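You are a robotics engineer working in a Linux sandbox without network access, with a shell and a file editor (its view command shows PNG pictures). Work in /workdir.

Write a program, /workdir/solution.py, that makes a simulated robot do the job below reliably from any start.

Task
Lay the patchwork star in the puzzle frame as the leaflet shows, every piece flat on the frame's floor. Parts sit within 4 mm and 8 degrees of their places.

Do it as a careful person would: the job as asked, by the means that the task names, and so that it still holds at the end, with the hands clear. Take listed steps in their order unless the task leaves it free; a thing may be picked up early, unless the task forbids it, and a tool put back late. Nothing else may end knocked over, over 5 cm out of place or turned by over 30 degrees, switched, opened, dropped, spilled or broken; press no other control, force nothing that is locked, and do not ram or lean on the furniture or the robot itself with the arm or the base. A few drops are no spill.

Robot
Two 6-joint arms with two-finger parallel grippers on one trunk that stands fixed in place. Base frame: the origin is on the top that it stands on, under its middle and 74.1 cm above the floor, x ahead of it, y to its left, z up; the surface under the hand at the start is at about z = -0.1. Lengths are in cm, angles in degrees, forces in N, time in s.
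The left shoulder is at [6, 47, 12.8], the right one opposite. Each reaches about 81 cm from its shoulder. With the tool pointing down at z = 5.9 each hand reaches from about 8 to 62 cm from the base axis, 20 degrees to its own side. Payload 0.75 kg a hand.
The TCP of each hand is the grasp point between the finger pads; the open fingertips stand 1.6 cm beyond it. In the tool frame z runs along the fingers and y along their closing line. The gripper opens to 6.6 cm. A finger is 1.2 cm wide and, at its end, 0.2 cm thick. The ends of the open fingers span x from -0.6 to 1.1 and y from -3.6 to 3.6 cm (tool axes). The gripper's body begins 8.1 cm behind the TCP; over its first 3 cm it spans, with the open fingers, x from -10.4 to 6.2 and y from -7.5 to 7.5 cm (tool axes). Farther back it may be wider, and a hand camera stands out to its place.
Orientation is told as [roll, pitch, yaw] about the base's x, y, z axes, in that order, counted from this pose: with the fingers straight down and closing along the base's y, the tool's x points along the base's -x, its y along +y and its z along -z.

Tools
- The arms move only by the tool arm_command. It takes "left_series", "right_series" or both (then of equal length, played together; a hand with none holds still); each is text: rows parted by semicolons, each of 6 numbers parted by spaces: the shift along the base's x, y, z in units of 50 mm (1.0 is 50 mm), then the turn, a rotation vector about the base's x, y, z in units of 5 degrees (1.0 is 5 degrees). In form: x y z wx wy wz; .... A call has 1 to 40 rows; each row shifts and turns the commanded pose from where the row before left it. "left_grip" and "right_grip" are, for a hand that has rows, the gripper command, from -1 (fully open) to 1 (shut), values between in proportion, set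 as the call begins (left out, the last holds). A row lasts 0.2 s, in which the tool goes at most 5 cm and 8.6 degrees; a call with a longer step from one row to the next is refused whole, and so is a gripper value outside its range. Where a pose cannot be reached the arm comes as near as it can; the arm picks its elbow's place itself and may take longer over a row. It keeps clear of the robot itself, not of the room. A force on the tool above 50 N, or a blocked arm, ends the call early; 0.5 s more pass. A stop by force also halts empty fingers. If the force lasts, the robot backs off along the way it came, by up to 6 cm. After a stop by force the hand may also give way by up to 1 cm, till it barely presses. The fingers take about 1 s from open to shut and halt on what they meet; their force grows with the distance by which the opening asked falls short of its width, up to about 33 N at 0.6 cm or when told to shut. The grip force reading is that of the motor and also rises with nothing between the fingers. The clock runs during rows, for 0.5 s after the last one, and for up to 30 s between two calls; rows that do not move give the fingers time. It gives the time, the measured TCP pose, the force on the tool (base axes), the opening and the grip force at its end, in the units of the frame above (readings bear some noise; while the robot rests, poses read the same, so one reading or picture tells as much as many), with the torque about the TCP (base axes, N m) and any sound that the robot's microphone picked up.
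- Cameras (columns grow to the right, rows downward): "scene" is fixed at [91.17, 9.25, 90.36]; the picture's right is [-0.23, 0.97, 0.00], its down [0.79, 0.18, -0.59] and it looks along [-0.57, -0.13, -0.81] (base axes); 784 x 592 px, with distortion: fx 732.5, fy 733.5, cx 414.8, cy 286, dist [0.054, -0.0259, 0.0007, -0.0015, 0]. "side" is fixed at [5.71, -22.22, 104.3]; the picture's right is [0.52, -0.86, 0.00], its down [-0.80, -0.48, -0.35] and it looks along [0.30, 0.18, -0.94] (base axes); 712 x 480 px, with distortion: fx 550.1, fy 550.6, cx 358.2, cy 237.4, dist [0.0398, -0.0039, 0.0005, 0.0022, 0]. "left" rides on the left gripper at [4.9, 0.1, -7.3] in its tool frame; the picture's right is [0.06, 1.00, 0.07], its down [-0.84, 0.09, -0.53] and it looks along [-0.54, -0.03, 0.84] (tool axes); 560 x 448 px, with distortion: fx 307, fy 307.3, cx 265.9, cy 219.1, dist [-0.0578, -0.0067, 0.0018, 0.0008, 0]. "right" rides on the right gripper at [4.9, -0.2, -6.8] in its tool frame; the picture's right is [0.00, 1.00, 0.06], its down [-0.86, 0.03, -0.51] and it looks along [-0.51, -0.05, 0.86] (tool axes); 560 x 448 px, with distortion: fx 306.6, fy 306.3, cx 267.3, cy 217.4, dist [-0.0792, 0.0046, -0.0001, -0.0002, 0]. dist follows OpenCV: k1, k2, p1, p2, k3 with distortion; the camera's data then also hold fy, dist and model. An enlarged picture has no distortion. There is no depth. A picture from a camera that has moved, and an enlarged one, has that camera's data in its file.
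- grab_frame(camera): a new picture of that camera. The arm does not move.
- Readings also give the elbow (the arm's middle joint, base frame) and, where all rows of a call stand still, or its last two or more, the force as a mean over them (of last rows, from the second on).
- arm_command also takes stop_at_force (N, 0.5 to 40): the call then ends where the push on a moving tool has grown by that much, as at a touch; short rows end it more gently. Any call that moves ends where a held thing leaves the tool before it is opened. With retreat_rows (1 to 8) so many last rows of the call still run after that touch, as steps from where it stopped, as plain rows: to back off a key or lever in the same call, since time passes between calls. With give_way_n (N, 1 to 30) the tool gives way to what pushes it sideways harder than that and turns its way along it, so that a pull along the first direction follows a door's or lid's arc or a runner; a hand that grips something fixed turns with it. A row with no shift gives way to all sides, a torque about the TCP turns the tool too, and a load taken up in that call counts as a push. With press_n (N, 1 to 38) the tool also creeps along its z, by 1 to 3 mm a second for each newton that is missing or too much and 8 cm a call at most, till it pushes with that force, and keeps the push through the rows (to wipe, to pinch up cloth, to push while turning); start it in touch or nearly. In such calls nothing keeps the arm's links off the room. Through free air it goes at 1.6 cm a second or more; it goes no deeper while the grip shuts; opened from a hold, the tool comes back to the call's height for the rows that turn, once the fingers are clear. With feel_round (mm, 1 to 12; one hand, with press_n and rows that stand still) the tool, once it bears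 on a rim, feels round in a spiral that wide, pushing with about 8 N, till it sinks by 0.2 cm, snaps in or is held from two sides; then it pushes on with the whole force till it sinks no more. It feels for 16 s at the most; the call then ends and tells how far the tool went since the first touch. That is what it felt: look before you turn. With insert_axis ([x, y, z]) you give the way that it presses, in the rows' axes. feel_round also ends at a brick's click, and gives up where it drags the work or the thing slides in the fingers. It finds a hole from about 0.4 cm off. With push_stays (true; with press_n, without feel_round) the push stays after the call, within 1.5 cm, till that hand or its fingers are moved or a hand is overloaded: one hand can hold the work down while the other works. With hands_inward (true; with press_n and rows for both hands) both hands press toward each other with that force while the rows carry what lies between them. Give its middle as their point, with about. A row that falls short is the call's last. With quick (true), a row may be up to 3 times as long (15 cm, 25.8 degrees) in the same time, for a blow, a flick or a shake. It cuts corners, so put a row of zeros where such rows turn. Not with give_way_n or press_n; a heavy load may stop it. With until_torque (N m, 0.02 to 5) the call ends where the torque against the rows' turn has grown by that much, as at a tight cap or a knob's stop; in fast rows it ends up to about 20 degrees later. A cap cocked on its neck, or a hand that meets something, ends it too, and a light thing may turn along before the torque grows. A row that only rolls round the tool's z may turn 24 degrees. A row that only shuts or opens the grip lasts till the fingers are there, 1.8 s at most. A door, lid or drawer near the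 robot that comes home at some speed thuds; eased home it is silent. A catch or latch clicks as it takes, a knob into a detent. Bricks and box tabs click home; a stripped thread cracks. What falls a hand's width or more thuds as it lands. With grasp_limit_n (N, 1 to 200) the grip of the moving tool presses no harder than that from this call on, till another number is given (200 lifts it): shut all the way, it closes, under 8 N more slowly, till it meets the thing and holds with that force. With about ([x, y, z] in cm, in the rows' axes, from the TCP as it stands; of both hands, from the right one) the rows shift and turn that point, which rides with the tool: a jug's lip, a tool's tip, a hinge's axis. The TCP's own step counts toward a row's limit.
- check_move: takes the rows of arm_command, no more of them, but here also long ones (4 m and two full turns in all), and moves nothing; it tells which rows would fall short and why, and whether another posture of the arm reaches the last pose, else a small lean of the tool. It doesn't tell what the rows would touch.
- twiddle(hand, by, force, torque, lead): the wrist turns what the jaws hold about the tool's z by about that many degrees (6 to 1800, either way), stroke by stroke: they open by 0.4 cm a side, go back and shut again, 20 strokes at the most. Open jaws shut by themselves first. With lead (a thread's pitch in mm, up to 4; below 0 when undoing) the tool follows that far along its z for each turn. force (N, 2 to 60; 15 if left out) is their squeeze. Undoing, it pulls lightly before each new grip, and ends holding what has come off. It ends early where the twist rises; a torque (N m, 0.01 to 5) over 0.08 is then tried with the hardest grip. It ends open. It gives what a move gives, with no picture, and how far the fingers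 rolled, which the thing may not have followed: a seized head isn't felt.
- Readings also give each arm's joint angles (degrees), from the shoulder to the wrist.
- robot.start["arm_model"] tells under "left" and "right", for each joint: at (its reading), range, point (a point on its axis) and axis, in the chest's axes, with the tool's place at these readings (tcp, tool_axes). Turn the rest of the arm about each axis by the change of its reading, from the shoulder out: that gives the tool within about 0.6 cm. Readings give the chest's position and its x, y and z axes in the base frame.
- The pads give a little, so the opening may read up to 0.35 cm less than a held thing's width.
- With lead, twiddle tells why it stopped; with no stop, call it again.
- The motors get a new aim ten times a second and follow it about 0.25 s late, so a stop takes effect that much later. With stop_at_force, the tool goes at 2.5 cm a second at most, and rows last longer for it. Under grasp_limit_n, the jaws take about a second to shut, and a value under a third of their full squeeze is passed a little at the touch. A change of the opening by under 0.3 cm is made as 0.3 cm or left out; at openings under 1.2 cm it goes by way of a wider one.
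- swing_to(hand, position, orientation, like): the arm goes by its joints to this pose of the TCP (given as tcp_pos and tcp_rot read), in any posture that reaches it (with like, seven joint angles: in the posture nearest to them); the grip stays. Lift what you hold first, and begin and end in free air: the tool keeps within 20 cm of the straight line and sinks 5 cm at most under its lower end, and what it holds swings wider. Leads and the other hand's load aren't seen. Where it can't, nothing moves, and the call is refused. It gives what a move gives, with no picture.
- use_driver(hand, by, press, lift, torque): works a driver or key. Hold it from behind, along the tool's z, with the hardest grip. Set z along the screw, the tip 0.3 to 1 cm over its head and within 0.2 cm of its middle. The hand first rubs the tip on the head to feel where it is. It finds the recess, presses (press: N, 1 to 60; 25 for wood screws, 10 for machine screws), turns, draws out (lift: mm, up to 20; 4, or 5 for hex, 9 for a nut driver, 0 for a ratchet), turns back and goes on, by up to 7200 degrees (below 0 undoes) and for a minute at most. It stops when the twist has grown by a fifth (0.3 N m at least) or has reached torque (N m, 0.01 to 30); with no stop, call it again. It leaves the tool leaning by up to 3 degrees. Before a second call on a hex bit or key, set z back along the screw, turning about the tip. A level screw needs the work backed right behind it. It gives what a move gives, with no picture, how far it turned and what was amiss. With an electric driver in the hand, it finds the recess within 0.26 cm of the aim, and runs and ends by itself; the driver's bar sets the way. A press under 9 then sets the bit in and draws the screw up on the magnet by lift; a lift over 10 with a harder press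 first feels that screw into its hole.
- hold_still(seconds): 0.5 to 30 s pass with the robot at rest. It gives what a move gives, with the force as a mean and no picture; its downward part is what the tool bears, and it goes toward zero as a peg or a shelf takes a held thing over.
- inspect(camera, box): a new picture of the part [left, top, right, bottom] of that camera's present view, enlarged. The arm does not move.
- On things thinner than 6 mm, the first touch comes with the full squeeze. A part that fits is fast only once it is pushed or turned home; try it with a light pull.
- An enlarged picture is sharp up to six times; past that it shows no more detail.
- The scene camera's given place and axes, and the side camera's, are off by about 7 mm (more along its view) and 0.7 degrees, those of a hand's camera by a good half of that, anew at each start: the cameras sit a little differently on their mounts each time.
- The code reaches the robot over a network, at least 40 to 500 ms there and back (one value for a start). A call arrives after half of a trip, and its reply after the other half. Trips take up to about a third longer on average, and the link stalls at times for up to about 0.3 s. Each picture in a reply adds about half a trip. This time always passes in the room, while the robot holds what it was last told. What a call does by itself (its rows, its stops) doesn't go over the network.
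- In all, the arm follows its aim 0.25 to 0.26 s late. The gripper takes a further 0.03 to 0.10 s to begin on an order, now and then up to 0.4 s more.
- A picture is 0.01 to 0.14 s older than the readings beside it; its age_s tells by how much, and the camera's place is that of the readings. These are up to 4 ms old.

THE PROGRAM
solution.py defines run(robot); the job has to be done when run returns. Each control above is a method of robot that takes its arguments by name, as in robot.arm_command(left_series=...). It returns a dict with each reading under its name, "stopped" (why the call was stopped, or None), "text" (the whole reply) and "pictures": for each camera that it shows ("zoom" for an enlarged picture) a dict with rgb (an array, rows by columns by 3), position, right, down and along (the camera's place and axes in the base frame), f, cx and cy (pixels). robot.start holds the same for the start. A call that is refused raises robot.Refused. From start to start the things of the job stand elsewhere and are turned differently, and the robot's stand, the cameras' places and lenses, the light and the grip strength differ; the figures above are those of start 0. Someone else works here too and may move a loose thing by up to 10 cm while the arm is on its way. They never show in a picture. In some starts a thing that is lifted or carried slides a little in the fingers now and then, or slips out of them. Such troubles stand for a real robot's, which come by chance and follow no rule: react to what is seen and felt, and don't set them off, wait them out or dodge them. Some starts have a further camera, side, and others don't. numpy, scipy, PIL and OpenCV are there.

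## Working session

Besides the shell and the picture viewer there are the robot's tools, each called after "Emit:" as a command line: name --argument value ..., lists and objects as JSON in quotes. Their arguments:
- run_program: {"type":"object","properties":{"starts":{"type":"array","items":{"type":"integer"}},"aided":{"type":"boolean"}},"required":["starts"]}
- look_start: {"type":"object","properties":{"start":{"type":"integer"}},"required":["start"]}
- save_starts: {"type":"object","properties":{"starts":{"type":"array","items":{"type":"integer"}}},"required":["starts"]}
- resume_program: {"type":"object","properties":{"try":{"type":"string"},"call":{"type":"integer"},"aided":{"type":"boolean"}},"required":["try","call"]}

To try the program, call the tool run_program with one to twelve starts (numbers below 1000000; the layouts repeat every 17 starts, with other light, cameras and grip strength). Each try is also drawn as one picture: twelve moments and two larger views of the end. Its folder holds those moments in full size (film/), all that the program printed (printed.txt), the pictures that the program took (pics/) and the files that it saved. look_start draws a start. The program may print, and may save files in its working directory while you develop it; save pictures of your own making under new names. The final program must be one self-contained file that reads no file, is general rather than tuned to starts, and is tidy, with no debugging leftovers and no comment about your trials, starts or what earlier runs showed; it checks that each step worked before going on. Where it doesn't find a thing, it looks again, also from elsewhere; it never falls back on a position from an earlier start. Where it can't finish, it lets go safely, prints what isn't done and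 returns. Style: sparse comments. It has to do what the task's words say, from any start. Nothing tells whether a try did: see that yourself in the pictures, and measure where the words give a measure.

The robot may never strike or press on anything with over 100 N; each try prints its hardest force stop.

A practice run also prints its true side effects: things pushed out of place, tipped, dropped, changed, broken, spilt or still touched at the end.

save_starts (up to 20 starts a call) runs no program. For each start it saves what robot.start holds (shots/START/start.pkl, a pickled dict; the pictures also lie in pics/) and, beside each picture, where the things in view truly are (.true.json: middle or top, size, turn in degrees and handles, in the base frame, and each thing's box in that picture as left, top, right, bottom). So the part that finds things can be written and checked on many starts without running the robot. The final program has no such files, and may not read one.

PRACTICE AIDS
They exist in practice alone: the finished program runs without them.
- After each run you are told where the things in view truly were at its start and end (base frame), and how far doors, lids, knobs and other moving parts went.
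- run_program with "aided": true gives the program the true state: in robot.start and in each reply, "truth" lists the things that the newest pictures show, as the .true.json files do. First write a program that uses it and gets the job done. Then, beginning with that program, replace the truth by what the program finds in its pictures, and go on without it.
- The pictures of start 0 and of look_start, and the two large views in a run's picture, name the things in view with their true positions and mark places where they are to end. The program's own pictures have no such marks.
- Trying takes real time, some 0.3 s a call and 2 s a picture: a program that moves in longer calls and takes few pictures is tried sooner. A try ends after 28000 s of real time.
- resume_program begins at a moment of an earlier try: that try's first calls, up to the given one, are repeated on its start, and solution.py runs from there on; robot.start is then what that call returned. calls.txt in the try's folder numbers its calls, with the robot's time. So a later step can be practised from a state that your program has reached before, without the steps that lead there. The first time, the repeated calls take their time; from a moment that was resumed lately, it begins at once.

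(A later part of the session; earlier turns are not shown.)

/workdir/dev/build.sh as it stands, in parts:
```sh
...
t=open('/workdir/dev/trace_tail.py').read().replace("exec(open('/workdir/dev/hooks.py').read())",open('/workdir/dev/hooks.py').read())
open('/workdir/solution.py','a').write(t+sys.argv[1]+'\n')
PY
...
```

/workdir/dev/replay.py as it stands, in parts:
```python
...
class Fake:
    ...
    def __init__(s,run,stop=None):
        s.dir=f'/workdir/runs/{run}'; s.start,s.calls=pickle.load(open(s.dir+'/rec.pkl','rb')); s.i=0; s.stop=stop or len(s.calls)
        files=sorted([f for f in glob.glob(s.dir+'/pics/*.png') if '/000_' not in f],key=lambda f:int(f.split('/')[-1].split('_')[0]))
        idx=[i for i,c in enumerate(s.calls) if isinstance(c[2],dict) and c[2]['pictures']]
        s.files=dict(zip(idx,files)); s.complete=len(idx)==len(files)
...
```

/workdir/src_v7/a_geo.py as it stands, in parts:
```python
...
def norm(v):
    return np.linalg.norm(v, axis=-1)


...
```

Emit:
run_program --starts '[2006,2007,2008,2009,2010,2011,2012,2013,2014,2015,2016,2017]'

```text
start 2006: the program ran to its end; ended at 1470 s after 775 calls; force stops 0; side effects: none; picture: runs/032_start2006/film.png
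truly, at the start (base frame, cm): puzzle frame middle [35.3, 1.4, 1.0], turned -97.0 degrees; large square middle [45.9, -27.2, 1.7], turned 55.0 degrees; red triangle middle [40.6, 36.1, 1.7], turned -97.0 degrees; red triangle middle [39.1, 30.1, 1.7], turned 160.0 degrees; red triangle middle [50.5, 20.5, 1.7], turned -95.0 degrees; red triangle middle [41.1, -40.2, 1.7], turned -83.0 degrees; blue triangle middle [30.4, 21.7, 1.7], turned 140.0 degrees; blue triangle middle [30.3, 37.2, 1.7], turned -35.0 degrees; blue triangle middle [47.7, 28.2, 1.7], turned -120.0 degrees; blue triangle middle [49.8, -35.1, 1.7], turned -115.0 degrees; large triangle middle [29.6, -21.4, 1.7], turned 141.0 degrees; large triangle middle [14.2, -23.8, 1.2], turned -40.0 degrees; large triangle middle [34.6, -24.4, 1.7], turned 76.0 degrees; large triangle middle [34.1, -37.1, 1.7], turned 175.0 degrees; small square middle [14.3, 24.9, 1.2], turned 13.0 degrees; small square middle [42.1, 20.6, 1.7], turned -153.0 degrees
truly, at the end (base frame, cm): puzzle frame middle [35.2, 1.3, 1.0], turned -99.0 degrees; large square middle [35.3, 1.4, 2.5], turned 81.0 degrees; red triangle middle [34.0, 7.9, 2.5], turned -8.0 degrees; red triangle middle [28.7, 0.2, 2.5], turned 81.0 degrees; red triangle middle [41.8, 2.6, 2.5], turned -99.0 degrees; red triangle middle [36.4, -5.2, 2.5], turned 171.0 degrees; blue triangle middle [29.3, 4.3, 2.5], turned 171.0 degrees; blue triangle middle [38.3, 7.2, 2.5], turned 82.0 degrees; blue triangle middle [32.1, -4.6, 2.5], turned -99.0 degrees; blue triangle middle [41.1, -1.7, 2.5], turned -8.0 degrees; large triangle middle [26.9, 2.5, 2.5], turned 127.0 degrees; large triangle middle [36.4, 9.6, 2.5], turned 36.0 degrees; large triangle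 middle [43.4, 0.0, 2.5], turned -53.0 degrees; large triangle middle [34.0, -6.9, 2.5], turned -144.0 degrees; small square middle [28.1, -3.9, 2.5], turned -9.0 degrees; small square middle [42.4, 6.6, 2.5], turned 172.0 degrees
The star is laid.

start 2007: the program ran to its end; ended at 1909 s after 893 calls; force stops 0; side effects: none; picture: runs/032_start2007/film.png
truly, at the start (base frame, cm): puzzle frame middle [41.1, 4.3, 0.4], turned 107.0 degrees; large square middle [47.8, -20.0, 1.2], turned 6.0 degrees; red triangle middle [27.5, 25.2, 1.2], turned 170.0 degrees; red triangle middle [35.0, 36.1, 1.2], turned 71.0 degrees; red triangle middle [45.6, 26.0, 1.2], turned 171.0 degrees; red triangle middle [48.9, -33.7, 1.2], turned 78.0 degrees; blue triangle middle [21.6, 41.1, 1.2], turned 31.0 degrees; blue triangle middle [35.7, 43.1, 1.2], turned -92.0 degrees; blue triangle middle [42.3, 35.3, 1.2], turned -123.0 degrees; blue triangle middle [34.0, 29.0, 1.2], turned 43.0 degrees; large triangle middle [30.9, -18.5, 1.2], turned -58.0 degrees; large triangle middle [29.4, -34.3, 1.2], turned 160.0 degrees; large triangle middle [36.5, -20.8, 1.2], turned -38.0 degrees; large triangle middle [35.9, -33.1, 1.2], turned 152.0 degrees; small square middle [26.0, 33.1, 1.2], turned -179.0 degrees; small square middle [43.0, -34.8, 1.2], turned 167.0 degrees
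truly, at the end (base frame, cm): puzzle frame middle [40.5, 4.0, 0.4], turned 107.0 degrees; large square middle [40.4, 3.9, 2.0], turned 17.0 degrees; red triangle middle [34.9, 0.1, 2.0], turned 107.0 degrees; red triangle middle [36.4, 9.4, 2.0], turned 17.0 degrees; red triangle middle [46.0, 7.8, 2.0], turned -73.0 degrees; red triangle middle [44.5, -1.5, 2.0], turned -163.0 degrees; blue triangle middle [40.8, 10.8, 2.0], turned 107.0 degrees; blue triangle middle [47.2, 3.8, 2.0], turned 18.0 degrees; blue triangle middle [33.7, 4.2, 2.0], turned -163.0 degrees; blue triangle middle [40.2, -2.8, 2.0], turned -73.0 degrees; large triangle middle [48.6, 6.5, 2.0], turned -28.0 degrees; large triangle middle [32.3, 1.5, 2.0], turned 152.0 degrees; large triangle middle [43.1, -4.1, 2.0], turned -118.0 degrees; large triangle middle [38.0, 12.1, 2.0], turned 62.0 degrees; small square middle [32.5, 8.3, 2.0], turned -163.0 degrees; small square middle [36.2, -4.0, 2.0], turned -163.0 degrees
The star is laid.

start 2008: the program ran to its end; ended at 1483 s after 732 calls; force stops 0; side effects: none; picture: runs/032_start2008/film.png
truly, at the start (base frame, cm): puzzle frame middle [32.8, -2.3, 0.8], turned -85.0 degrees; large square middle [44.2, -30.2, 1.6], turned 94.0 degrees; red triangle middle [26.3, 20.1, 1.6], turned -95.0 degrees; red triangle middle [44.5, 28.8, 1.6], turned -171.0 degrees; red triangle middle [46.7, 18.8, 1.6], turned -171.0 degrees; red triangle middle [47.8, -45.3, 1.6], turned 99.0 degrees; blue triangle middle [27.8, 35.8, 1.6], turned -16.0 degrees; blue triangle middle [33.8, 36.7, 1.6], turned -171.0 degrees; blue triangle middle [35.9, 25.5, 1.6], turned 135.0 degrees; blue triangle middle [47.8, -38.7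, 1.6], turned -78.0 degrees; large triangle middle [26.7, -31.4, 1.6], turned 122.0 degrees; large triangle middle [25.2, -41.8, 1.6], turned 143.0 degrees; large triangle middle [37.1, -28.7, 1.6], turned -47.0 degrees; large triangle middle [36.1, -42.6, 1.6], turned -40.0 degrees; small square middle [26.3, 27.5, 1.6], turned -40.0 degrees; small square middle [38.5, 17.1, 1.6], turned 27.0 degrees
truly, at the end (base frame, cm): puzzle frame middle [32.7, -2.3, 0.8], turned -86.0 degrees; large square middle [32.7, -2.3, 2.7], turned 94.0 degrees; red triangle middle [29.6, 4.8, 2.7], turned 4.0 degrees; red triangle middle [25.6, -5.3, 2.7], turned 96.0 degrees; red triangle middle [39.9, 0.8, 2.7], turned -85.0 degrees; red triangle middle [35.8, -9.5, 2.7], turned -174.0 degrees; blue triangle middle [40.2, -4.2, 2.7], turned 4.0 degrees; blue triangle middle [25.2, -0.3, 2.7], turned -176.0 degrees; blue triangle middle [34.7, 5.3, 2.7], turned 93.0 degrees; blue triangle middle [30.8, -9.8, 2.7], turned -85.0 degrees; large triangle middle [32.0, 7.4, 2.7], turned 49.0 degrees; large triangle middle [23.0, -2.9, 2.7], turned 139.0 degrees; large triangle middle [33.3, -12.0, 2.7], turned -131.0 degrees; large triangle middle [42.5, -1.7, 2.7], turned -41.0 degrees; small square middle [24.9, 4.5, 2.7], turned 4.0 degrees; small square middle [39.5, 5.6, 2.7], turned 4.0 degrees
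The star is laid.

start 2009: the program ran to its end; ended at 1562 s after 846 calls; force stops 0; side effects: none; picture: runs/032_start2009/film.png
truly, at the start (base frame, cm): puzzle frame middle [26.4, 1.2, 0.3], turned -151.0 degrees; large square middle [41.6, -21.0, 1.1], turned 91.0 degrees; blue triangle middle [44.3, 19.7, 1.1], turned -85.0 degrees; blue triangle middle [36.4, 37.2, 1.1], turned 91.0 degrees; blue triangle middle [44.9, 27.1, 1.1], turned 116.0 degrees; blue triangle middle [44.0, -31.4, 1.1], turned -126.0 degrees; red triangle middle [28.9, 40.2, 1.1], turned 159.0 degrees; red triangle middle [28.9, 25.3, 1.1], turned 76.0 degrees; red triangle middle [38.0, 31.8, 1.1], turned 0.0 degrees; red triangle middle [42.4, -37.2, 1.1], turned 86.0 degrees; large triangle middle [22.4, -25.2, 1.1], turned 164.0 degrees; large triangle middle [12.0, -32.1, 0.6], turned 132.0 degrees; large triangle middle [29.9, -21.9, 1.1], turned 127.0 degrees; large triangle middle [32.5, -36.9, 1.1], turned -76.0 degrees; small square middle [28.4, 31.8, 1.1], turned -165.0 degrees; small square middle [35.7, 24.6, 1.1], turned 68.0 degrees
truly, at the end (base frame, cm): puzzle frame middle [25.8, 2.2, 0.3], turned -152.0 degrees; large square middle [25.7, 2.1, 1.9], turned 118.0 degrees; blue triangle middle [30.3, 7.2, 1.9], turned -62.0 degrees; blue triangle middle [21.0, 6.8, 1.9], turned 28.0 degrees; blue triangle middle [21.2, -2.7, 1.9], turned 118.0 degrees; blue triangle middle [30.7, -2.4, 1.9], turned -152.0 degrees; red triangle middle [19.1, 1.2, 1.9], turned -152.0 degrees; red triangle middle [24.7, 8.9, 1.9], turned 117.0 degrees; red triangle middle [32.4, 3.4, 1.9], turned 28.0 degrees; red triangle middle [26.8,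 -4.4, 1.9], turned -62.0 degrees; large triangle middle [18.3, -1.7, 1.9], turned 163.0 degrees; large triangle middle [33.2, 6.3, 1.9], turned -17.0 degrees; large triangle middle [21.7, 9.7, 1.9], turned 73.0 degrees; large triangle middle [29.6, -5.3, 1.9], turned -107.0 degrees; small square middle [17.2, 4.9, 1.9], turned -153.0 degrees; small square middle [28.4, 10.8, 1.9], turned 28.0 degrees
The star is laid.

start 2010: the program ran to its end; ended at 1628 s after 867 calls; force stops 0; side effects: none; picture: runs/032_start2010/film.png
truly, at the start (base frame, cm): puzzle frame middle [35.9, 0.0, 0.7], turned -86.0 degrees; large square middle [43.6, -23.1, 1.5], turned 81.0 degrees; red triangle middle [23.4, 34.7, 1.5], turned -57.0 degrees; red triangle middle [47.7, -34.6, 1.5], turned -76.0 degrees; red triangle middle [43.2, 19.3, 1.5], turned -131.0 degrees; red triangle middle [48.8, -37.2, 1.5], turned 110.0 degrees; blue triangle middle [28.5, 20.1, 1.5], turned 4.0 degrees; blue triangle middle [33.7, 39.2, 1.5], turned 11.0 degrees; blue triangle middle [34.0, 31.8, 1.5], turned 44.0 degrees; blue triangle middle [42.0, 31.3, 1.5], turned 41.0 degrees; large triangle middle [13.3, -21.1, 1.0], turned 144.0 degrees; large triangle middle [26.2, -40.3, 1.5], turned 144.0 degrees; large triangle middle [36.3, -25.9, 1.5], turned -43.0 degrees; large triangle middle [34.0, -40.2, 1.5], turned -170.0 degrees; small square middle [10.2, 12.9, 1.0], turned -70.0 degrees; small square middle [32.4, 22.8, 1.5], turned 59.0 degrees
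truly, at the end (base frame, cm): puzzle frame middle [35.3, 0.5, 0.7], turned -86.0 degrees; large square middle [35.3, 0.5, 2.3], turned 92.0 degrees; red triangle middle [32.6, 7.0, 2.3], turned 4.0 degrees; red triangle middle [38.1, -6.0, 2.3], turned -176.0 degrees; red triangle middle [41.8, 3.2, 2.3], turned -86.0 degrees; red triangle middle [28.8, -2.2, 2.3], turned 95.0 degrees; blue triangle middle [33.5, -6.3, 2.3], turned -87.0 degrees; blue triangle middle [42.2, -1.2, 2.3], turned 4.0 degrees; blue triangle middle [28.5, 2.2, 2.3], turned -175.0 degrees; blue triangle middle [37.2, 7.2, 2.3], turned 94.0 degrees; large triangle middle [34.6, 9.3, 2.3], turned 49.0 degrees; large triangle middle [26.6, -0.2, 2.3], turned 140.0 degrees; large triangle middle [44.1, 1.2, 2.3], turned -41.0 degrees; large triangle middle [36.0, -8.3, 2.3], turned -131.0 degrees; small square middle [29.2, -6.6, 2.3], turned -86.0 degrees; small square middle [28.2, 6.7, 2.3], turned 94.0 degrees
The star is laid.

start 2011: the program ran to its end; ended at 1926 s after 1027 calls; force stops 0; side effects: none; picture: runs/032_start2011/film.png
truly, at the start (base frame, cm): puzzle frame middle [35.2, -15.5, 0.9], turned -90.0 degrees; large square middle [38.5, -38.7, 1.7], turned 172.0 degrees; red triangle middle [34.1, 23.8, 1.7], turned -169.0 degrees; red triangle middle [39.7, 15.9, 1.7], turned 131.0 degrees; red triangle middle [31.4, 9.8, 1.7], turned 72.0 degrees; red triangle middle [41.1, -53.5, 1.7], turned 81.0 degrees; blue triangle middle [16.9, 5.0, 1.2], turned -35.0 degrees; blue triangle middle [38.8, 24.1, 1.7], turned 134.0 degrees; blue triangle middle [46.2, 15.2, 1.7], turned 144.0 degrees; blue triangle middle [40.7, -49.3, 1.7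], turned -128.0 degrees; large triangle middle [13.0, -30.5, 1.2], turned -51.0 degrees; large triangle middle [19.8, -52.8, 1.7], turned 153.0 degrees; large triangle middle [25.8, -36.7, 1.7], turned 55.0 degrees; large triangle middle [25.6, -51.9, 1.7], turned 114.0 degrees; small square middle [44.6, 4.7, 1.7], turned 114.0 degrees; small square middle [37.5, 7.8, 1.7], turned 22.0 degrees
truly, at the end (base frame, cm): puzzle frame middle [35.2, -15.0, 0.9], turned -90.0 degrees; large square middle [35.1, -15.1, 2.6], turned 180.0 degrees; red triangle middle [41.9, -12.7, 2.6], turned -90.0 degrees; red triangle middle [32.9, -8.3, 2.6], turned 1.0 degrees; red triangle middle [28.4, -17.3, 2.6], turned 90.0 degrees; red triangle middle [37.5, -21.7, 2.6], turned 180.0 degrees; blue triangle middle [41.9, -17.4, 2.6], turned 0.0 degrees; blue triangle middle [28.4, -12.7, 2.6], turned -180.0 degrees; blue triangle middle [37.5, -8.3, 2.6], turned 90.0 degrees; blue triangle middle [32.8, -21.7, 2.6], turned -90.0 degrees; large triangle middle [44.1, -15.1, 2.6], turned -45.0 degrees; large triangle middle [35.0, -24.0, 2.6], turned -135.0 degrees; large triangle middle [35.2, -6.1, 2.6], turned 45.0 degrees; large triangle middle [26.2, -15.1, 2.6], turned 135.0 degrees; small square middle [41.9, -21.8, 2.6], turned 90.0 degrees; small square middle [41.9, -8.3, 2.6], turned 0.0 degrees
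The star is laid.

start 2012: the program ran to its end; ended at 1762 s after 945 calls; force stops 0; side effects: none; picture: runs/032_start2012/film.png
truly, at the start (base frame, cm): puzzle frame middle [36.7, -7.5, 0.3], turned -79.0 degrees; large square middle [38.8, -32.4, 1.0], turned -146.0 degrees; red triangle middle [15.3, 20.1, 0.6], turned 82.0 degrees; red triangle middle [44.7, 16.3, 1.0], turned 94.0 degrees; red triangle middle [39.3, 33.1, 1.0], turned -170.0 degrees; red triangle middle [38.6, -47.7, 1.0], turned 98.0 degrees; blue triangle middle [29.1, 16.8, 1.0], turned 77.0 degrees; blue triangle middle [38.2, 26.4, 1.0], turned -81.0 degrees; blue triangle middle [45.1, 22.8, 1.0], turned 20.0 degrees; blue triangle middle [40.6, -42.7, 1.0], turned 173.0 degrees; large triangle middle [24.3, -29.9, 1.0], turned -32.0 degrees; large triangle middle [22.1, -42.2, 1.0], turned -65.0 degrees; large triangle middle [28.4, -30.1, 1.0], turned 164.0 degrees; large triangle middle [27.2, -40.0, 1.0], turned 96.0 degrees; small square middle [30.4, 23.2, 1.0], turned 177.0 degrees; small square middle [38.9, 16.5, 1.0], turned 52.0 degrees
truly, at the end (base frame, cm): puzzle frame middle [36.1, -6.8, 0.3], turned -79.0 degrees; large square middle [36.2, -6.9, 1.9], turned -79.0 degrees; red triangle middle [32.7, -0.8, 1.9], turned 10.0 degrees; red triangle middle [30.0, -10.3, 1.9], turned 101.0 degrees; red triangle middle [42.3, -3.3, 1.9], turned -80.0 degrees; red triangle middle [39.6, -12.9, 1.9], turned -169.0 degrees; blue triangle middle [29.1, -5.8, 1.9], turned -170.0 degrees; blue triangle middle [35.2, -13.9, 1.9], turned -81.0 degrees; blue triangle middle [37.1, 0.2, 1.9], turned 99.0 degrees; blue triangle middle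 [43.1, -7.9, 1.9], turned 11.0 degrees; large triangle middle [44.8, -5.1, 1.9], turned -34.0 degrees; large triangle middle [34.4, 1.8, 1.9], turned 55.0 degrees; large triangle middle [38.0, -15.5, 1.9], turned -124.0 degrees; large triangle middle [27.5, -8.5, 1.9], turned 146.0 degrees; small square middle [28.4, -1.5, 1.9], turned -170.0 degrees; small square middle [41.5, 0.9, 1.9], turned 10.0 degrees
The star is laid.

start 2013: the program ran to its end; ended at 1723 s after 848 calls; force stops 0; side effects: none; picture: runs/032_start2013/film.png
truly, at the start (base frame, cm): puzzle frame middle [25.9, 6.8, 0.5], turned 8.0 degrees; large square middle [43.8, -24.5, 1.2], turned 66.0 degrees; red triangle middle [39.8, 28.3, 1.2], turned 25.0 degrees; red triangle middle [39.4, 35.7, 1.2], turned 177.0 degrees; red triangle middle [33.0, 45.8, 1.2], turned 45.0 degrees; red triangle middle [36.4, -38.3, 1.2], turned 67.0 degrees; blue triangle middle [26.5, 44.3, 1.2], turned 100.0 degrees; blue triangle middle [25.1, 29.3, 1.2], turned -177.0 degrees; blue triangle middle [31.7, -34.7, 1.2], turned -176.0 degrees; blue triangle middle [32.6, 36.3, 1.2], turned 117.0 degrees; large triangle middle [27.2, -16.4, 1.2], turned -28.0 degrees; large triangle middle [20.1, -26.8, 1.2], turned 143.0 degrees; large triangle middle [32.0, -20.0, 1.2], turned 114.0 degrees; large triangle middle [26.2, -29.4, 1.2], turned 113.0 degrees; small square middle [27.2, 36.0, 1.2], turned -96.0 degrees; small square middle [33.0, 30.2, 1.2], turned 22.0 degrees
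truly, at the end (base frame, cm): puzzle frame middle [25.6, 6.7, 0.5], turned 9.0 degrees; large square middle [25.5, 6.5, 2.1], turned 98.0 degrees; red triangle middle [31.8, 9.8, 2.1], turned -81.0 degrees; red triangle middle [28.8, 0.5, 2.1], turned -172.0 degrees; red triangle middle [22.3, 12.8, 2.1], turned 9.0 degrees; red triangle middle [19.4, 3.5, 2.1], turned 99.0 degrees; blue triangle middle [26.9, 13.5, 2.1], turned 97.0 degrees; blue triangle middle [18.7, 7.9, 2.1], turned -172.0 degrees; blue triangle middle [24.3, -0.2, 2.1], turned -82.0 degrees; blue triangle middle [32.5, 5.4, 2.1], turned 8.0 degrees; large triangle middle [26.9, -2.0, 2.1], turned -126.0 degrees; large triangle middle [16.9, 5.4, 2.1], turned 144.0 degrees; large triangle middle [34.2, 8.0, 2.1], turned -36.0 degrees; large triangle middle [24.0, 15.3, 2.1], turned 54.0 degrees; small square middle [18.1, 12.1, 2.1], turned -82.0 degrees; small square middle [31.1, 14.1, 2.1], turned 9.0 degrees
The star is laid.

start 2014: the program ran to its end; ended at 1491 s after 803 calls; force stops 0; side effects: none; picture: runs/032_start2014/film.png
truly, at the start (base frame, cm): puzzle frame middle [37.0, 8.6, 1.1], turned -94.0 degrees; large square middle [44.6, -18.7, 1.9], turned 91.0 degrees; red triangle middle [25.5, 27.5, 1.9], turned 87.0 degrees; red triangle middle [35.9, 34.6, 1.9], turned -159.0 degrees; red triangle middle [43.5, 30.0, 1.9], turned -6.0 degrees; red triangle middle [48.1, -35.4, 1.9], turned 85.0 degrees; blue triangle middle [26.6, 47.5, 1.9], turned 42.0 degrees; blue triangle middle [36.6, 46.0, 1.9], turned -158.0 degrees; blue triangle middle [44.0, 35.4, 1.9], turned -23.0 degrees; blue triangle middle [48.1, -30.0, 1.9], turned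 -128.0 degrees; large triangle middle [15.9, -17.0, 1.4], turned -12.0 degrees; large triangle middle [10.4, -28.2, 1.4], turned -4.0 degrees; large triangle middle [36.5, -20.5, 1.9], turned -42.0 degrees; large triangle middle [32.8, -31.7, 1.9], turned -174.0 degrees; small square middle [26.1, 38.4, 1.9], turned 83.0 degrees; small square middle [34.3, 30.5, 1.9], turned 177.0 degrees
truly, at the end (base frame, cm): puzzle frame middle [36.5, 8.5, 1.1], turned -93.0 degrees; large square middle [36.5, 8.4, 2.9], turned 177.0 degrees; red triangle middle [34.4, 15.9, 2.9], turned -3.0 degrees; red triangle middle [38.5, 1.2, 2.9], turned 176.0 degrees; red triangle middle [43.8, 10.6, 2.9], turned -94.0 degrees; red triangle middle [29.1, 6.4, 2.9], turned 87.0 degrees; blue triangle middle [39.3, 15.6, 2.9], turned 87.0 degrees; blue triangle middle [29.4, 11.5, 2.9], turned 177.0 degrees; blue triangle middle [43.6, 5.6, 2.9], turned -4.0 degrees; blue triangle middle [33.5, 1.4, 2.9], turned -93.0 degrees; large triangle middle [36.9, 18.1, 2.9], turned 42.0 degrees; large triangle middle [46.0, 8.0, 2.9], turned -48.0 degrees; large triangle middle [35.8, -1.0, 2.9], turned -138.0 degrees; large triangle middle [26.9, 9.0, 2.9], turned 132.0 degrees; small square middle [29.7, 16.2, 2.9], turned 87.0 degrees; small square middle [44.1, 15.3, 2.9], turned 177.0 degrees
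The star is laid.

start 2015: the program ran to its end; ended at 1559 s after 877 calls; force stops 0; side effects: none; picture: runs/032_start2015/film.png
truly, at the start (base frame, cm): puzzle frame middle [36.7, 5.5, 0.7], turned -88.0 degrees; large square middle [40.7, -19.3, 1.5], turned 122.0 degrees; red triangle middle [16.5, 24.9, 1.1], turned -124.0 degrees; red triangle middle [36.0, 43.8, 1.5], turned -89.0 degrees; red triangle middle [30.7, 27.5, 1.5], turned 2.0 degrees; red triangle middle [46.1, 33.6, 1.5], turned -120.0 degrees; blue triangle middle [38.5, 36.3, 1.5], turned 158.0 degrees; blue triangle middle [47.6, 26.0, 1.5], turned -27.0 degrees; blue triangle middle [44.4, -28.2, 1.5], turned -98.0 degrees; blue triangle middle [42.4, -34.9, 1.5], turned 106.0 degrees; large triangle middle [9.1, -31.3, 1.1], turned -160.0 degrees; large triangle middle [26.7, -33.6, 1.5], turned -49.0 degrees; large triangle middle [28.4, -16.1, 1.5], turned 75.0 degrees; large triangle middle [33.4, -30.2, 1.5], turned -50.0 degrees; small square middle [28.5, 35.0, 1.5], turned 173.0 degrees; small square middle [38.7, 23.6, 1.5], turned 0.0 degrees
truly, at the end (base frame, cm): puzzle frame middle [36.7, 5.6, 0.7], turned -88.0 degrees; large square middle [36.7, 5.4, 2.6], turned 91.0 degrees; red triangle middle [29.5, 2.9, 2.6], turned 91.0 degrees; red triangle middle [43.8, 8.3, 2.6], turned -88.0 degrees; red triangle middle [33.9, 12.7, 2.6], turned 2.0 degrees; red triangle middle [39.3, -1.7, 2.6], turned -177.0 degrees; blue triangle middle [29.4, 7.8, 2.6], turned -179.0 degrees; blue triangle middle [39.0, 12.9, 2.6], turned 92.0 degrees; blue triangle middle [34.4, -1.7, 2.6], turned -88.0 degrees; blue triangle middle [44.0, 3.3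, 2.6], turned 0.0 degrees; large triangle middle [36.2, 15.1, 2.6], turned 47.0 degrees; large triangle middle [46.2, 5.9, 2.6], turned -43.0 degrees; large triangle middle [27.1, 5.3, 2.6], turned 136.0 degrees; large triangle middle [36.8, -4.0, 2.6], turned -133.0 degrees; small square middle [29.2, 12.6, 2.6], turned -178.0 degrees; small square middle [29.6, -1.9, 2.6], turned 2.0 degrees
The star is laid.

start 2016: the program ran to its end; ended at 1668 s after 753 calls; force stops 0; side effects: none; picture: runs/032_start2016/film.png
truly, at the start (base frame, cm): puzzle frame middle [35.6, -5.2, 1.1], turned -100.0 degrees; large square middle [40.5, -28.5, 1.9], turned 98.0 degrees; red triangle middle [42.0, 24.1, 1.9], turned 126.0 degrees; red triangle middle [36.8, 24.4, 1.9], turned 86.0 degrees; red triangle middle [27.0, 35.0, 1.9], turned -106.0 degrees; red triangle middle [40.6, -46.3, 1.9], turned 98.0 degrees; blue triangle middle [16.4, 11.8, 1.4], turned -87.0 degrees; blue triangle middle [33.0, 32.9, 1.9], turned 149.0 degrees; blue triangle middle [46.4, 16.9, 1.9], turned -22.0 degrees; blue triangle middle [43.9, -39.8, 1.9], turned -123.0 degrees; large triangle middle [8.8, -19.4, 1.4], turned 58.0 degrees; large triangle middle [8.7, -30.6, 1.4], turned 167.0 degrees; large triangle middle [31.0, -30.1, 1.9], turned -11.0 degrees; large triangle middle [25.3, -42.3, 1.9], turned 26.0 degrees; small square middle [27.7, 25.6, 1.9], turned -139.0 degrees; small square middle [33.8, 16.4, 1.9], turned 108.0 degrees
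truly, at the end (base frame, cm): puzzle frame middle [35.2, -5.2, 1.1], turned -101.0 degrees; large square middle [35.2, -5.3, 2.8], turned 79.0 degrees; red triangle middle [34.3, 2.2, 2.8], turned -11.0 degrees; red triangle middle [27.8, -6.3, 2.8], turned 79.0 degrees; red triangle middle [42.7, -4.4, 2.8], turned -100.0 degrees; red triangle middle [36.3, -12.7, 2.8], turned 169.0 degrees; blue triangle middle [31.5, -11.8, 2.8], turned -103.0 degrees; blue triangle middle [28.7, -1.4, 2.8], turned 167.0 degrees; blue triangle middle [39.1, 1.2, 2.8], turned 79.0 degrees; blue triangle middle [41.7, -9.1, 2.8], turned -11.0 degrees; large triangle middle [26.0, -3.5, 2.8], turned 124.0 degrees; large triangle middle [33.6, -14.5, 2.8], turned -146.0 degrees; large triangle middle [37.0, 4.0, 2.8], turned 34.0 degrees; large triangle middle [44.5, -7.3, 2.8], turned -56.0 degrees; small square middle [26.9, -10.8, 2.8], turned -102.0 degrees; small square middle [29.7, 3.1, 2.8], turned 79.0 degrees
The star is laid.

start 2017: the program ran to its end; ended at 1466 s after 815 calls; force stops 0; side effects: none; picture: runs/032_start2017/film.png
truly, at the start (base frame, cm): puzzle frame middle [36.0, 1.9, 0.7], turned -175.0 degrees; large square middle [46.0, -27.2, 1.5], turned -125.0 degrees; red triangle middle [42.9, 22.4, 1.5], turned -102.0 degrees; red triangle middle [43.9, 30.2, 1.5], turned 148.0 degrees; red triangle middle [30.4, 38.5, 1.5], turned -67.0 degrees; red triangle middle [45.7, -44.2, 1.5], turned 81.0 degrees; blue triangle middle [29.1, 21.3, 1.5], turned -7.0 degrees; blue triangle middle [22.3, 39.0, 1.5], turned 62.0 degrees; blue triangle middle [34.7, 29.3, 1.5], turned 8.0 degrees; blue triangle middle [46.1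, -37.6, 1.5], turned -118.0 degrees; large triangle middle [20.8, -26.2, 1.0], turned -31.0 degrees; large triangle middle [27.3, -40.5, 1.5], turned -35.0 degrees; large triangle middle [33.6, -29.6, 1.5], turned -141.0 degrees; large triangle middle [35.9, -38.9, 1.5], turned -79.0 degrees; small square middle [23.1, 29.8, 1.5], turned -179.0 degrees; small square middle [35.2, 22.7, 1.5], turned 69.0 degrees
truly, at the end (base frame, cm): puzzle frame middle [35.8, 1.8, 0.7], turned -175.0 degrees; large square middle [35.8, 2.0, 2.4], turned -84.0 degrees; red triangle middle [42.2, 4.8, 2.4], turned -85.0 degrees; red triangle middle [29.4, -1.0, 2.4], turned 96.0 degrees; red triangle middle [32.8, 8.2, 2.4], turned 5.0 degrees; red triangle middle [38.7, -4.6, 2.4], turned -175.0 degrees; blue triangle middle [28.9, 3.5, 2.4], turned -174.0 degrees; blue triangle middle [37.3, 8.7, 2.4], turned 94.0 degrees; blue triangle middle [42.7, 0.2, 2.4], turned 5.0 degrees; blue triangle middle [34.2, -5.0, 2.4], turned -85.0 degrees; large triangle middle [34.8, 10.6, 2.4], turned 50.0 degrees; large triangle middle [44.6, 2.6, 2.4], turned -40.0 degrees; large triangle middle [27.0, 1.1, 2.4], turned 140.0 degrees; large triangle middle [36.6, -6.9, 2.4], turned -129.0 degrees; small square middle [28.6, 7.8, 2.4], turned -175.0 degrees; small square middle [29.8, -5.4, 2.4], turned 95.0 degrees
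The star is laid.
```

```bash
cd /workdir; ls runs/032_start2006/film; python - <<'E'
import cv2,glob
for f in sorted(glob.glob('runs/032_start2006/film/*'))[-4:]: print(f,cv2.imread(f).shape if f.endswith('png') or f.endswith('jpg') else '')
E
cat > tmp/ends.txt <<'E'
2006 35.2 1.3 -99|35.3 1.4 81|34.0 7.9 -8;28.7 0.2 81;41.8 2.6 -99;36.4 -5.2 171|29.3 4.3 171;38.3 7.2 82;32.1 -4.6 -99;41.1 -1.7 -8|26.9 2.5 127;36.4 9.6 36;43.4 0.0 -53;34.0 -6.9 -144|28.1 -3.9 -9;42.4 6.6 172
2007 40.5 4.0 107|40.4 3.9 17|34.9 0.1 107;36.4 9.4 17;46.0 7.8 -73;44.5 -1.5 -163|40.8 10.8 107;47.2 3.8 18;33.7 4.2 -163;40.2 -2.8 -73|48.6 6.5 -28;32.3 1.5 152;43.1 -4.1 -118;38.0 12.1 62|32.5 8.3 -163;36.2 -4.0 -163
2008 32.7 -2.3 -86|32.7 -2.3 94|29.6 4.8 4;25.6 -5.3 96;39.9 0.8 -85;35.8 -9.5 -174|40.2 -4.2 4;25.2 -0.3 -176;34.7 5.3 93;30.8 -9.8 -85|32.0 7.4 49;23.0 -2.9 139;33.3 -12.0 -131;42.5 -1.7 -41|24.9 4.5 4;39.5 5.6 4
2009 25.8 2.2 -152|25.7 2.1 118|30.3 7.2 -62;21.0 6.8 28;21.2 -2.7 118;30.7 -2.4 -152|19.1 1.2 -152;24.7 8.9 117;32.4 3.4 28;26.8 -4.4 -62|18.3 -1.7 163;33.2 6.3 -17;21.7 9.7 73;29.6 -5.3 -107|17.2 4.9 -153;28.4 10.8 28
2010 35.3 0.5 -86|35.3 0.5 92|32.6 7.0 4;38.1 -6.0 -176;41.8 3.2 -86;28.8 -2.2 95|33.5 -6.3 -87;42.2 -1.2 4;28.5 2.2 -175;37.2 7.2 94|34.6 9.3 49;26.6 -0.2 140;44.1 1.2 -41;36.0 -8.3 -131|29.2 -6.6 -86;28.2 6.7 94
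2011 35.2 -15.0 -90|35.1 -15.1 180|41.9 -12.7 -90;32.9 -8.3 1;28.4 -17.3 90;37.5 -21.7 180|41.9 -17.4 0;28.4 -12.7 -180;37.5 -8.3 90;32.8 -21.7 -90|44.1 -15.1 -45;35.0 -24.0 -135;35.2 -6.1 45;26.2 -15.1 135|41.9 -21.8 90;41.9 -8.3 0
2012 36.1 -6.8 -79|36.2 -6.9 -79|32.7 -0.8 10;30.0 -10.3 101;42.3 -3.3 -80;39.6 -12.9 -169|29.1 -5.8 -170;35.2 -13.9 -81;37.1 0.2 99;43.1 -7.9 11|44.8 -5.1 -34;34.4 1.8 55;38.0 -15.5 -124;27.5 -8.5 146|28.4 -1.5 -170;41.5 0.9 10
2013 25.6 6.7 9|25.5 6.5 98|31.8 9.8 -81;28.8 0.5 -172;22.3 12.8 9;19.4 3.5 99|26.9 13.5 97;18.7 7.9 -172;24.3 -0.2 -82;32.5 5.4 8|26.9 -2.0 -126;16.9 5.4 144;34.2 8.0 -36;24.0 15.3 54|18.1 12.1 -82;31.1 14.1 9
2014 36.5 8.5 -93|36.5 8.4 177|34.4 15.9 -3;38.5 1.2 176;43.8 10.6 -94;29.1 6.4 87|39.3 15.6 87;29.4 11.5 177;43.6 5.6 -4;33.5 1.4 -93|36.9 18.1 42;46.0 8.0 -48;35.8 -1.0 -138;26.9 9.0 132|29.7 16.2 87;44.1 15.3 177
2015 36.7 5.6 -88|36.7 5.4 91|29.5 2.9 91;43.8 8.3 -88;33.9 12.7 2;39.3 -1.7 -177|29.4 7.8 -179;39.0 12.9 92;34.4 -1.7 -88;44.0 3.3 0|36.2 15.1 47;46.2 5.9 -43;27.1 5.3 136;36.8 -4.0 -133|29.2 12.6 -178;29.6 -1.9 2
2016 35.2 -5.2 -101|35.2 -5.3 79|34.3 2.2 -11;27.8 -6.3 79;42.7 -4.4 -100;36.3 -12.7 169|31.5 -11.8 -103;28.7 -1.4 167;39.1 1.2 79;41.7 -9.1 -11|26.0 -3.5 124;33.6 -14.5 -146;37.0 4.0 34;44.5 -7.3 -56|26.9 -10.8 -102;29.7 3.1 79
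2017 35.8 1.8 -175|35.8 2.0 -84|42.2 4.8 -85;29.4 -1.0 96;32.8 8.2 5;38.7 -4.6 -175|28.9 3.5 -174;37.3 8.7 94;42.7 0.2 5;34.2 -5.0 -85|34.8 10.6 50;44.6 2.6 -40;27.0 1.1 140;36.6 -6.9 -129|28.6 7.8 -175;29.8 -5.4 95
E
ls shots | head -60 | tr '\n' ' '
```

```text
00_0s.png
01_45s.png
02_91s.png
03_176s.png
04_256s.png
05_361s.png
06_506s.png
07_704s.png
08_916s.png
09_1129s.png
10_1322s.png
11_1470s.png
runs/032_start2006/film/08_916s.png (400, 640, 3)
runs/032_start2006/film/09_1129s.png (400, 640, 3)
runs/032_start2006/film/10_1322s.png (400, 640, 3)
runs/032_start2006/film/11_1470s.png (400, 640, 3)
0 1 10 11 12 13 14 15 16 17 18 19 2 3 4 5 6 7 8 9 
```

Emit:
save_starts --starts '[2006,2007,2008,2009,2010,2011,2012,2013,2014,2015,2016,2017]'

```text
shots/2006: start.pkl, pics/000_scene.true.json, pics/000_right.true.json, pics/000_left.true.json, pics/000_side.true.json
shots/2007: start.pkl, pics/000_scene.true.json, pics/000_right.true.json, pics/000_left.true.json, pics/000_side.true.json
shots/2008: start.pkl, pics/000_scene.true.json, pics/000_right.true.json, pics/000_left.true.json, pics/000_side.true.json
shots/2009: start.pkl, pics/000_scene.true.json, pics/000_right.true.json, pics/000_left.true.json, pics/000_side.true.json
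shots/2010: start.pkl, pics/000_scene.true.json, pics/000_right.true.json, pics/000_left.true.json, pics/000_side.true.json
shots/2011: start.pkl, pics/000_scene.true.json, pics/000_right.true.json, pics/000_left.true.json, pics/000_side.true.json
shots/2012: start.pkl, pics/000_scene.true.json, pics/000_right.true.json, pics/000_left.true.json, pics/000_side.true.json
shots/2013: start.pkl, pics/000_scene.true.json, pics/000_right.true.json, pics/000_left.true.json, pics/000_side.true.json
shots/2014: start.pkl, pics/000_scene.true.json, pics/000_right.true.json, pics/000_left.true.json, pics/000_side.true.json
shots/2015: start.pkl, pics/000_scene.true.json, pics/000_right.true.json, pics/000_left.true.json, pics/000_side.true.json
shots/2016: start.pkl, pics/000_scene.true.json, pics/000_right.true.json, pics/000_left.true.json, pics/000_side.true.json
shots/2017: start.pkl, pics/000_scene.true.json, pics/000_right.true.json, pics/000_left.true.json, pics/000_side.true.json
```

```bash
cd /workdir; cat > dev/ends.py <<'E'
"""Offsets of the true end poses (tmp/ends.txt) from the ideal places; sizes from shots/."""
import json,numpy as np
R=lambda a:np.array([[np.cos(a),-np.sin(a)],[np.sin(a),np.cos(a)]])
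for l in open('/workdir/tmp/ends.txt'):
    head,*groups=l.strip().split('|'); n,fx,fy,fa=head.split(); f=np.array([float(fx),float(fy)]); fa=np.radians(float(fa))
    T=json.load(open(f'/workdir/shots/{n}/pics/000_scene.true.json')); T=T if isinstance(T,list) else next(v for v in T.values() if isinstance(v,list))
    size={t['name']:t['size'][0] for t in T}; cell=size['puzzle frame']/2/2.411
    roles=[([(0,0,0)],90,0),([(-2/3,4/3,0),(2/3,4/3,90)],360,size['red triangle'])]
    roles+=[roles[1],([(0,5/3,45)],360,size['large triangle']),([(1.5,1.5,0)],90,0)]
    out=[]
    for g,(slots,per,leg) in zip(groups,roles):
        for p in g.split(';'):
            x,y,a=map(float,p.split()); c=R(-fa)@(np.array([x,y])+R(np.radians(a))@[-leg/6,-leg/6]-f)
            out.append(min((10*np.linalg.norm(c-R(q*np.pi/2)@np.array(s[:2])*cell),abs((a-np.degrees(fa)-s[2]-90*q+per/2)%per-per/2)) for s in slots for q in range(4)))
    out=np.array(out); print(n,'cell %.2f'%cell,'mean %.1f max %.1f mm, %.0f deg'%(out[:,0].mean(),*out.max(0)))
E
python dev/ends.py; python - <<'E'
import cv2,numpy as np
print(cv2.imread('/workdir/runs/032_start2006/film.png').shape)
E
```

```text
2006 cell 4.15 mean 1.2 max 2.6 mm, 1 deg
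2007 cell 4.23 mean 1.2 max 2.1 mm, 1 deg
2008 cell 4.85 mean 1.1 max 1.8 mm, 2 deg
2009 cell 4.19 mean 1.4 max 2.2 mm, 1 deg
2010 cell 4.40 mean 1.0 max 1.9 mm, 2 deg
2011 cell 4.44 mean 1.3 max 2.5 mm, 1 deg
2012 cell 4.40 mean 1.3 max 2.5 mm, 2 deg
2013 cell 4.33 mean 1.6 max 2.6 mm, 2 deg
2014 cell 4.77 mean 1.4 max 2.5 mm, 1 deg
2015 cell 4.77 mean 1.6 max 2.6 mm, 2 deg
2016 cell 4.69 mean 1.6 max 3.4 mm, 2 deg
2017 cell 4.40 mean 1.3 max 2.5 mm, 1 deg
(1000, 1280, 3)
```

View /workdir/runs/032_start2009/film.png

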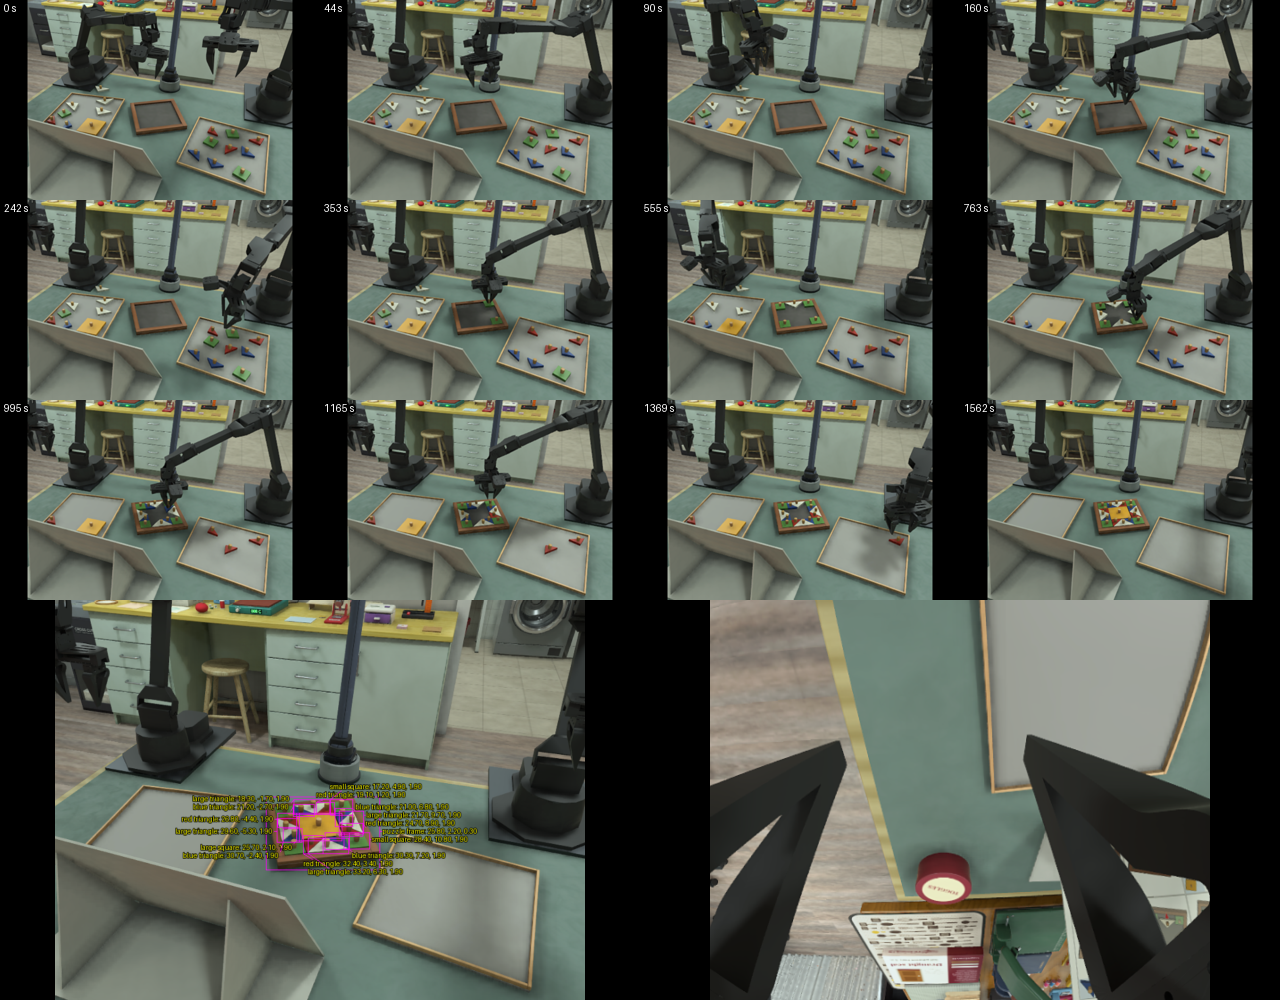

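```bash
cd /workdir; cat > dev/pairs.py <<'E'
import sys,glob,json,cv2,numpy as np
g={}; exec(open('/workdir/solution.py').read(),g)
tiles=[]
for d in sorted(glob.glob(f'/workdir/runs/{sys.argv[1]}_*'))[int(sys.argv[2]):int(sys.argv[3])]:
    files=sorted([f for f in glob.glob(d+'/pics/*.png') if '/000_' not in f],key=lambda f:int(f.split('/')[-1].split('_')[0]))
    cams=[json.load(open(f[:-4]+'.json')) for f in files[:30]]
    i=max(range(20,30),key=lambda i:cams[i]['along'][0]+cams[i]['along'][2]+cams[i]['position'][0]/30)
    a=cv2.imread(files[i])[:300,130:430]; b=cv2.imread(files[-1])[:360,100:460]; b=cv2.resize(b,(300,300),interpolation=cv2.INTER_AREA)
    t=np.hstack([a,b]); cv2.putText(t,d.split('start')[1],(5,292),0,.6,(0,255,255),2,cv2.LINE_AA); tiles.append(t)
cv2.imwrite('/workdir/tmp/a.png',np.vstack([np.hstack(tiles[i:i+3]) for i in range(0,len(tiles),3)]))
E
rm -f tmp/a.png; python dev/pairs.py 032 0 12; ls -la tmp/a.png
```

```text
-rw-r--r-- 1 agent agent 3415140 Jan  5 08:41 tmp/a.png
```

View /workdir/tmp/a.png

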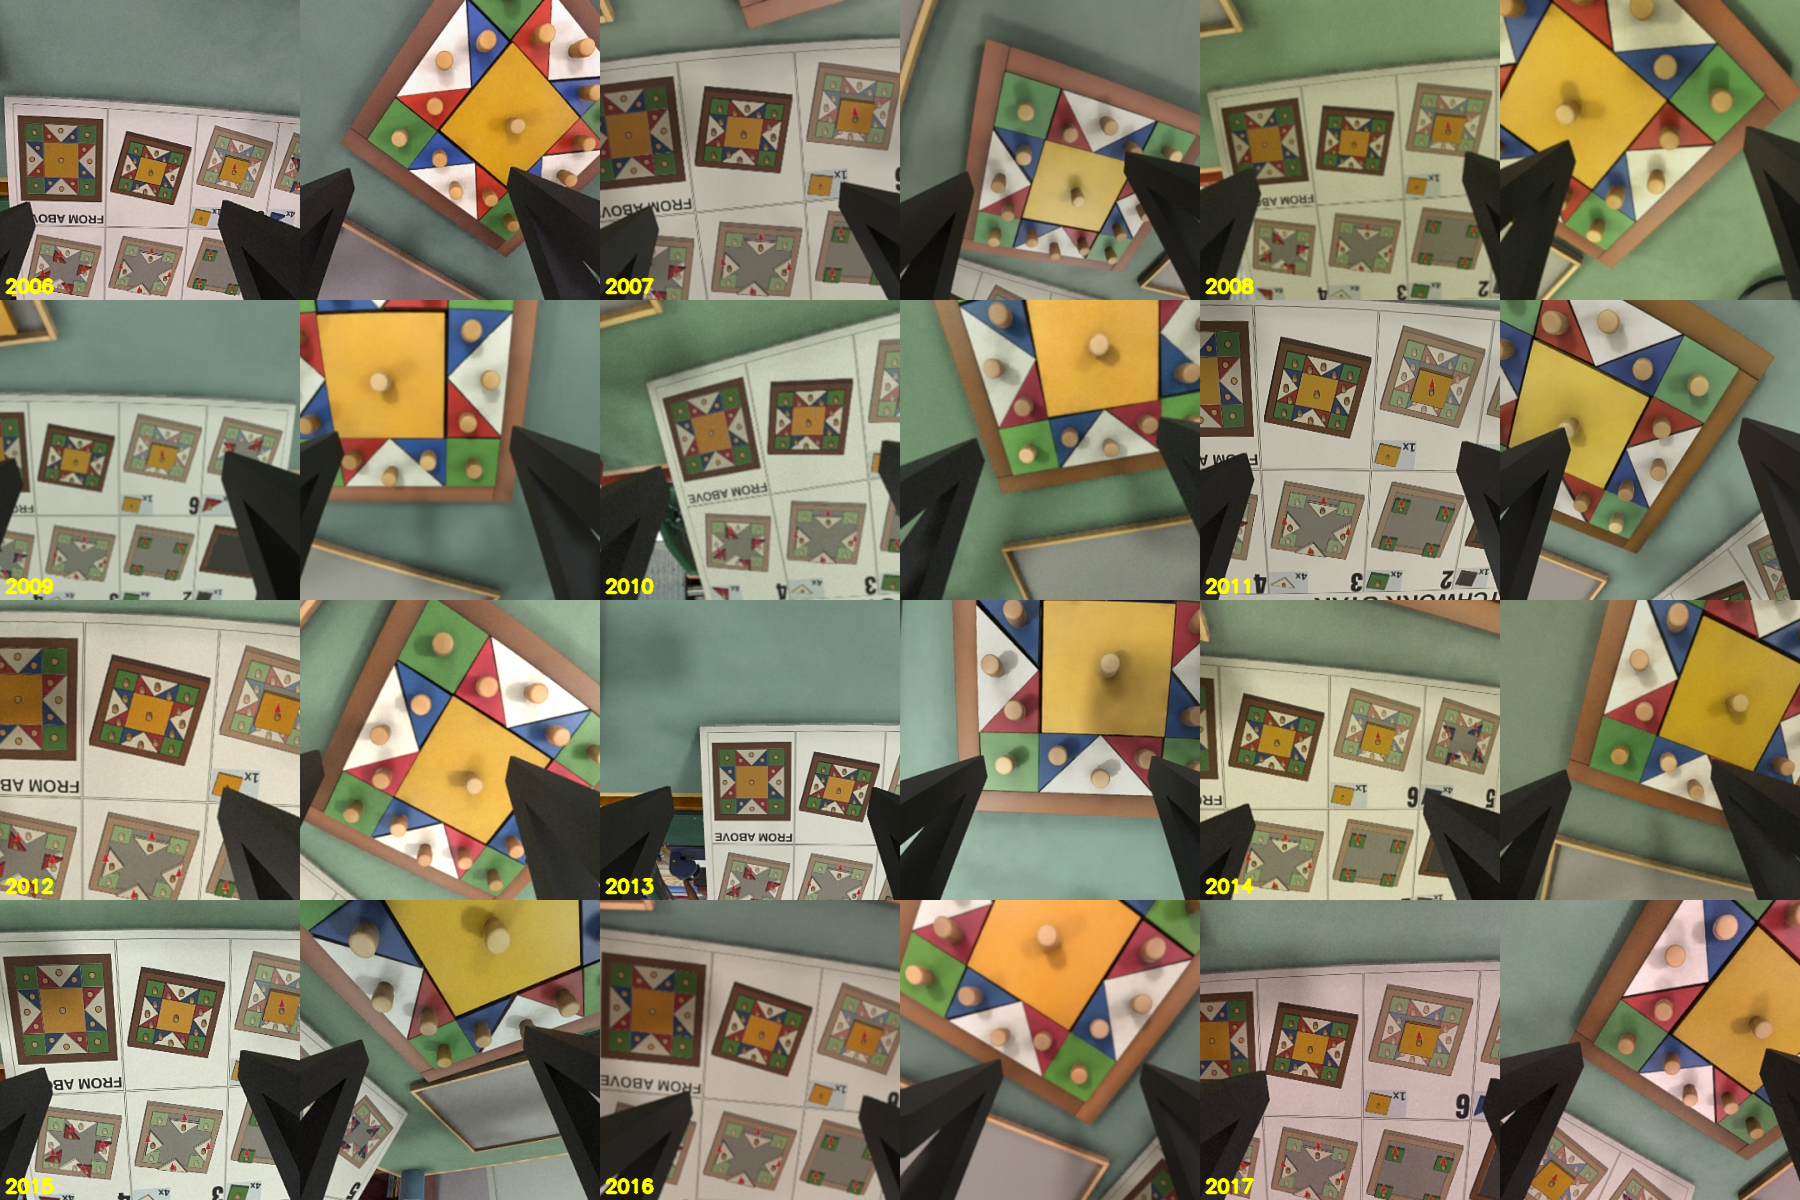

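```bash
cd /workdir; sed -n '100,104p' runs/032_start2011/calls.txt | cut -c1-260; echo; for d in runs/032_* runs/030_start74 runs/030_start77; do echo $d $(grep -ciE "stop|slip|left the|thud|reach" $d/calls.txt); done; grep -iE "stop|slip|left the|thud|reach" runs/030_start74/calls.txt | cut -c1-260 | head -3
```

```text
100 242.5 s arm_command
101 242.6 s grab_frame
102 245.5 s arm_command
103 246.7 s arm_command
104 249.3 s arm_command

runs/032_start2006 0
runs/032_start2007 0
runs/032_start2008 0
runs/032_start2009 0
runs/032_start2010 0
runs/032_start2011 0
runs/032_start2012 0
runs/032_start2013 0
runs/032_start2014 0
runs/032_start2015 0
runs/032_start2016 0
runs/032_start2017 0
runs/030_start74 0
runs/030_start77 0
```

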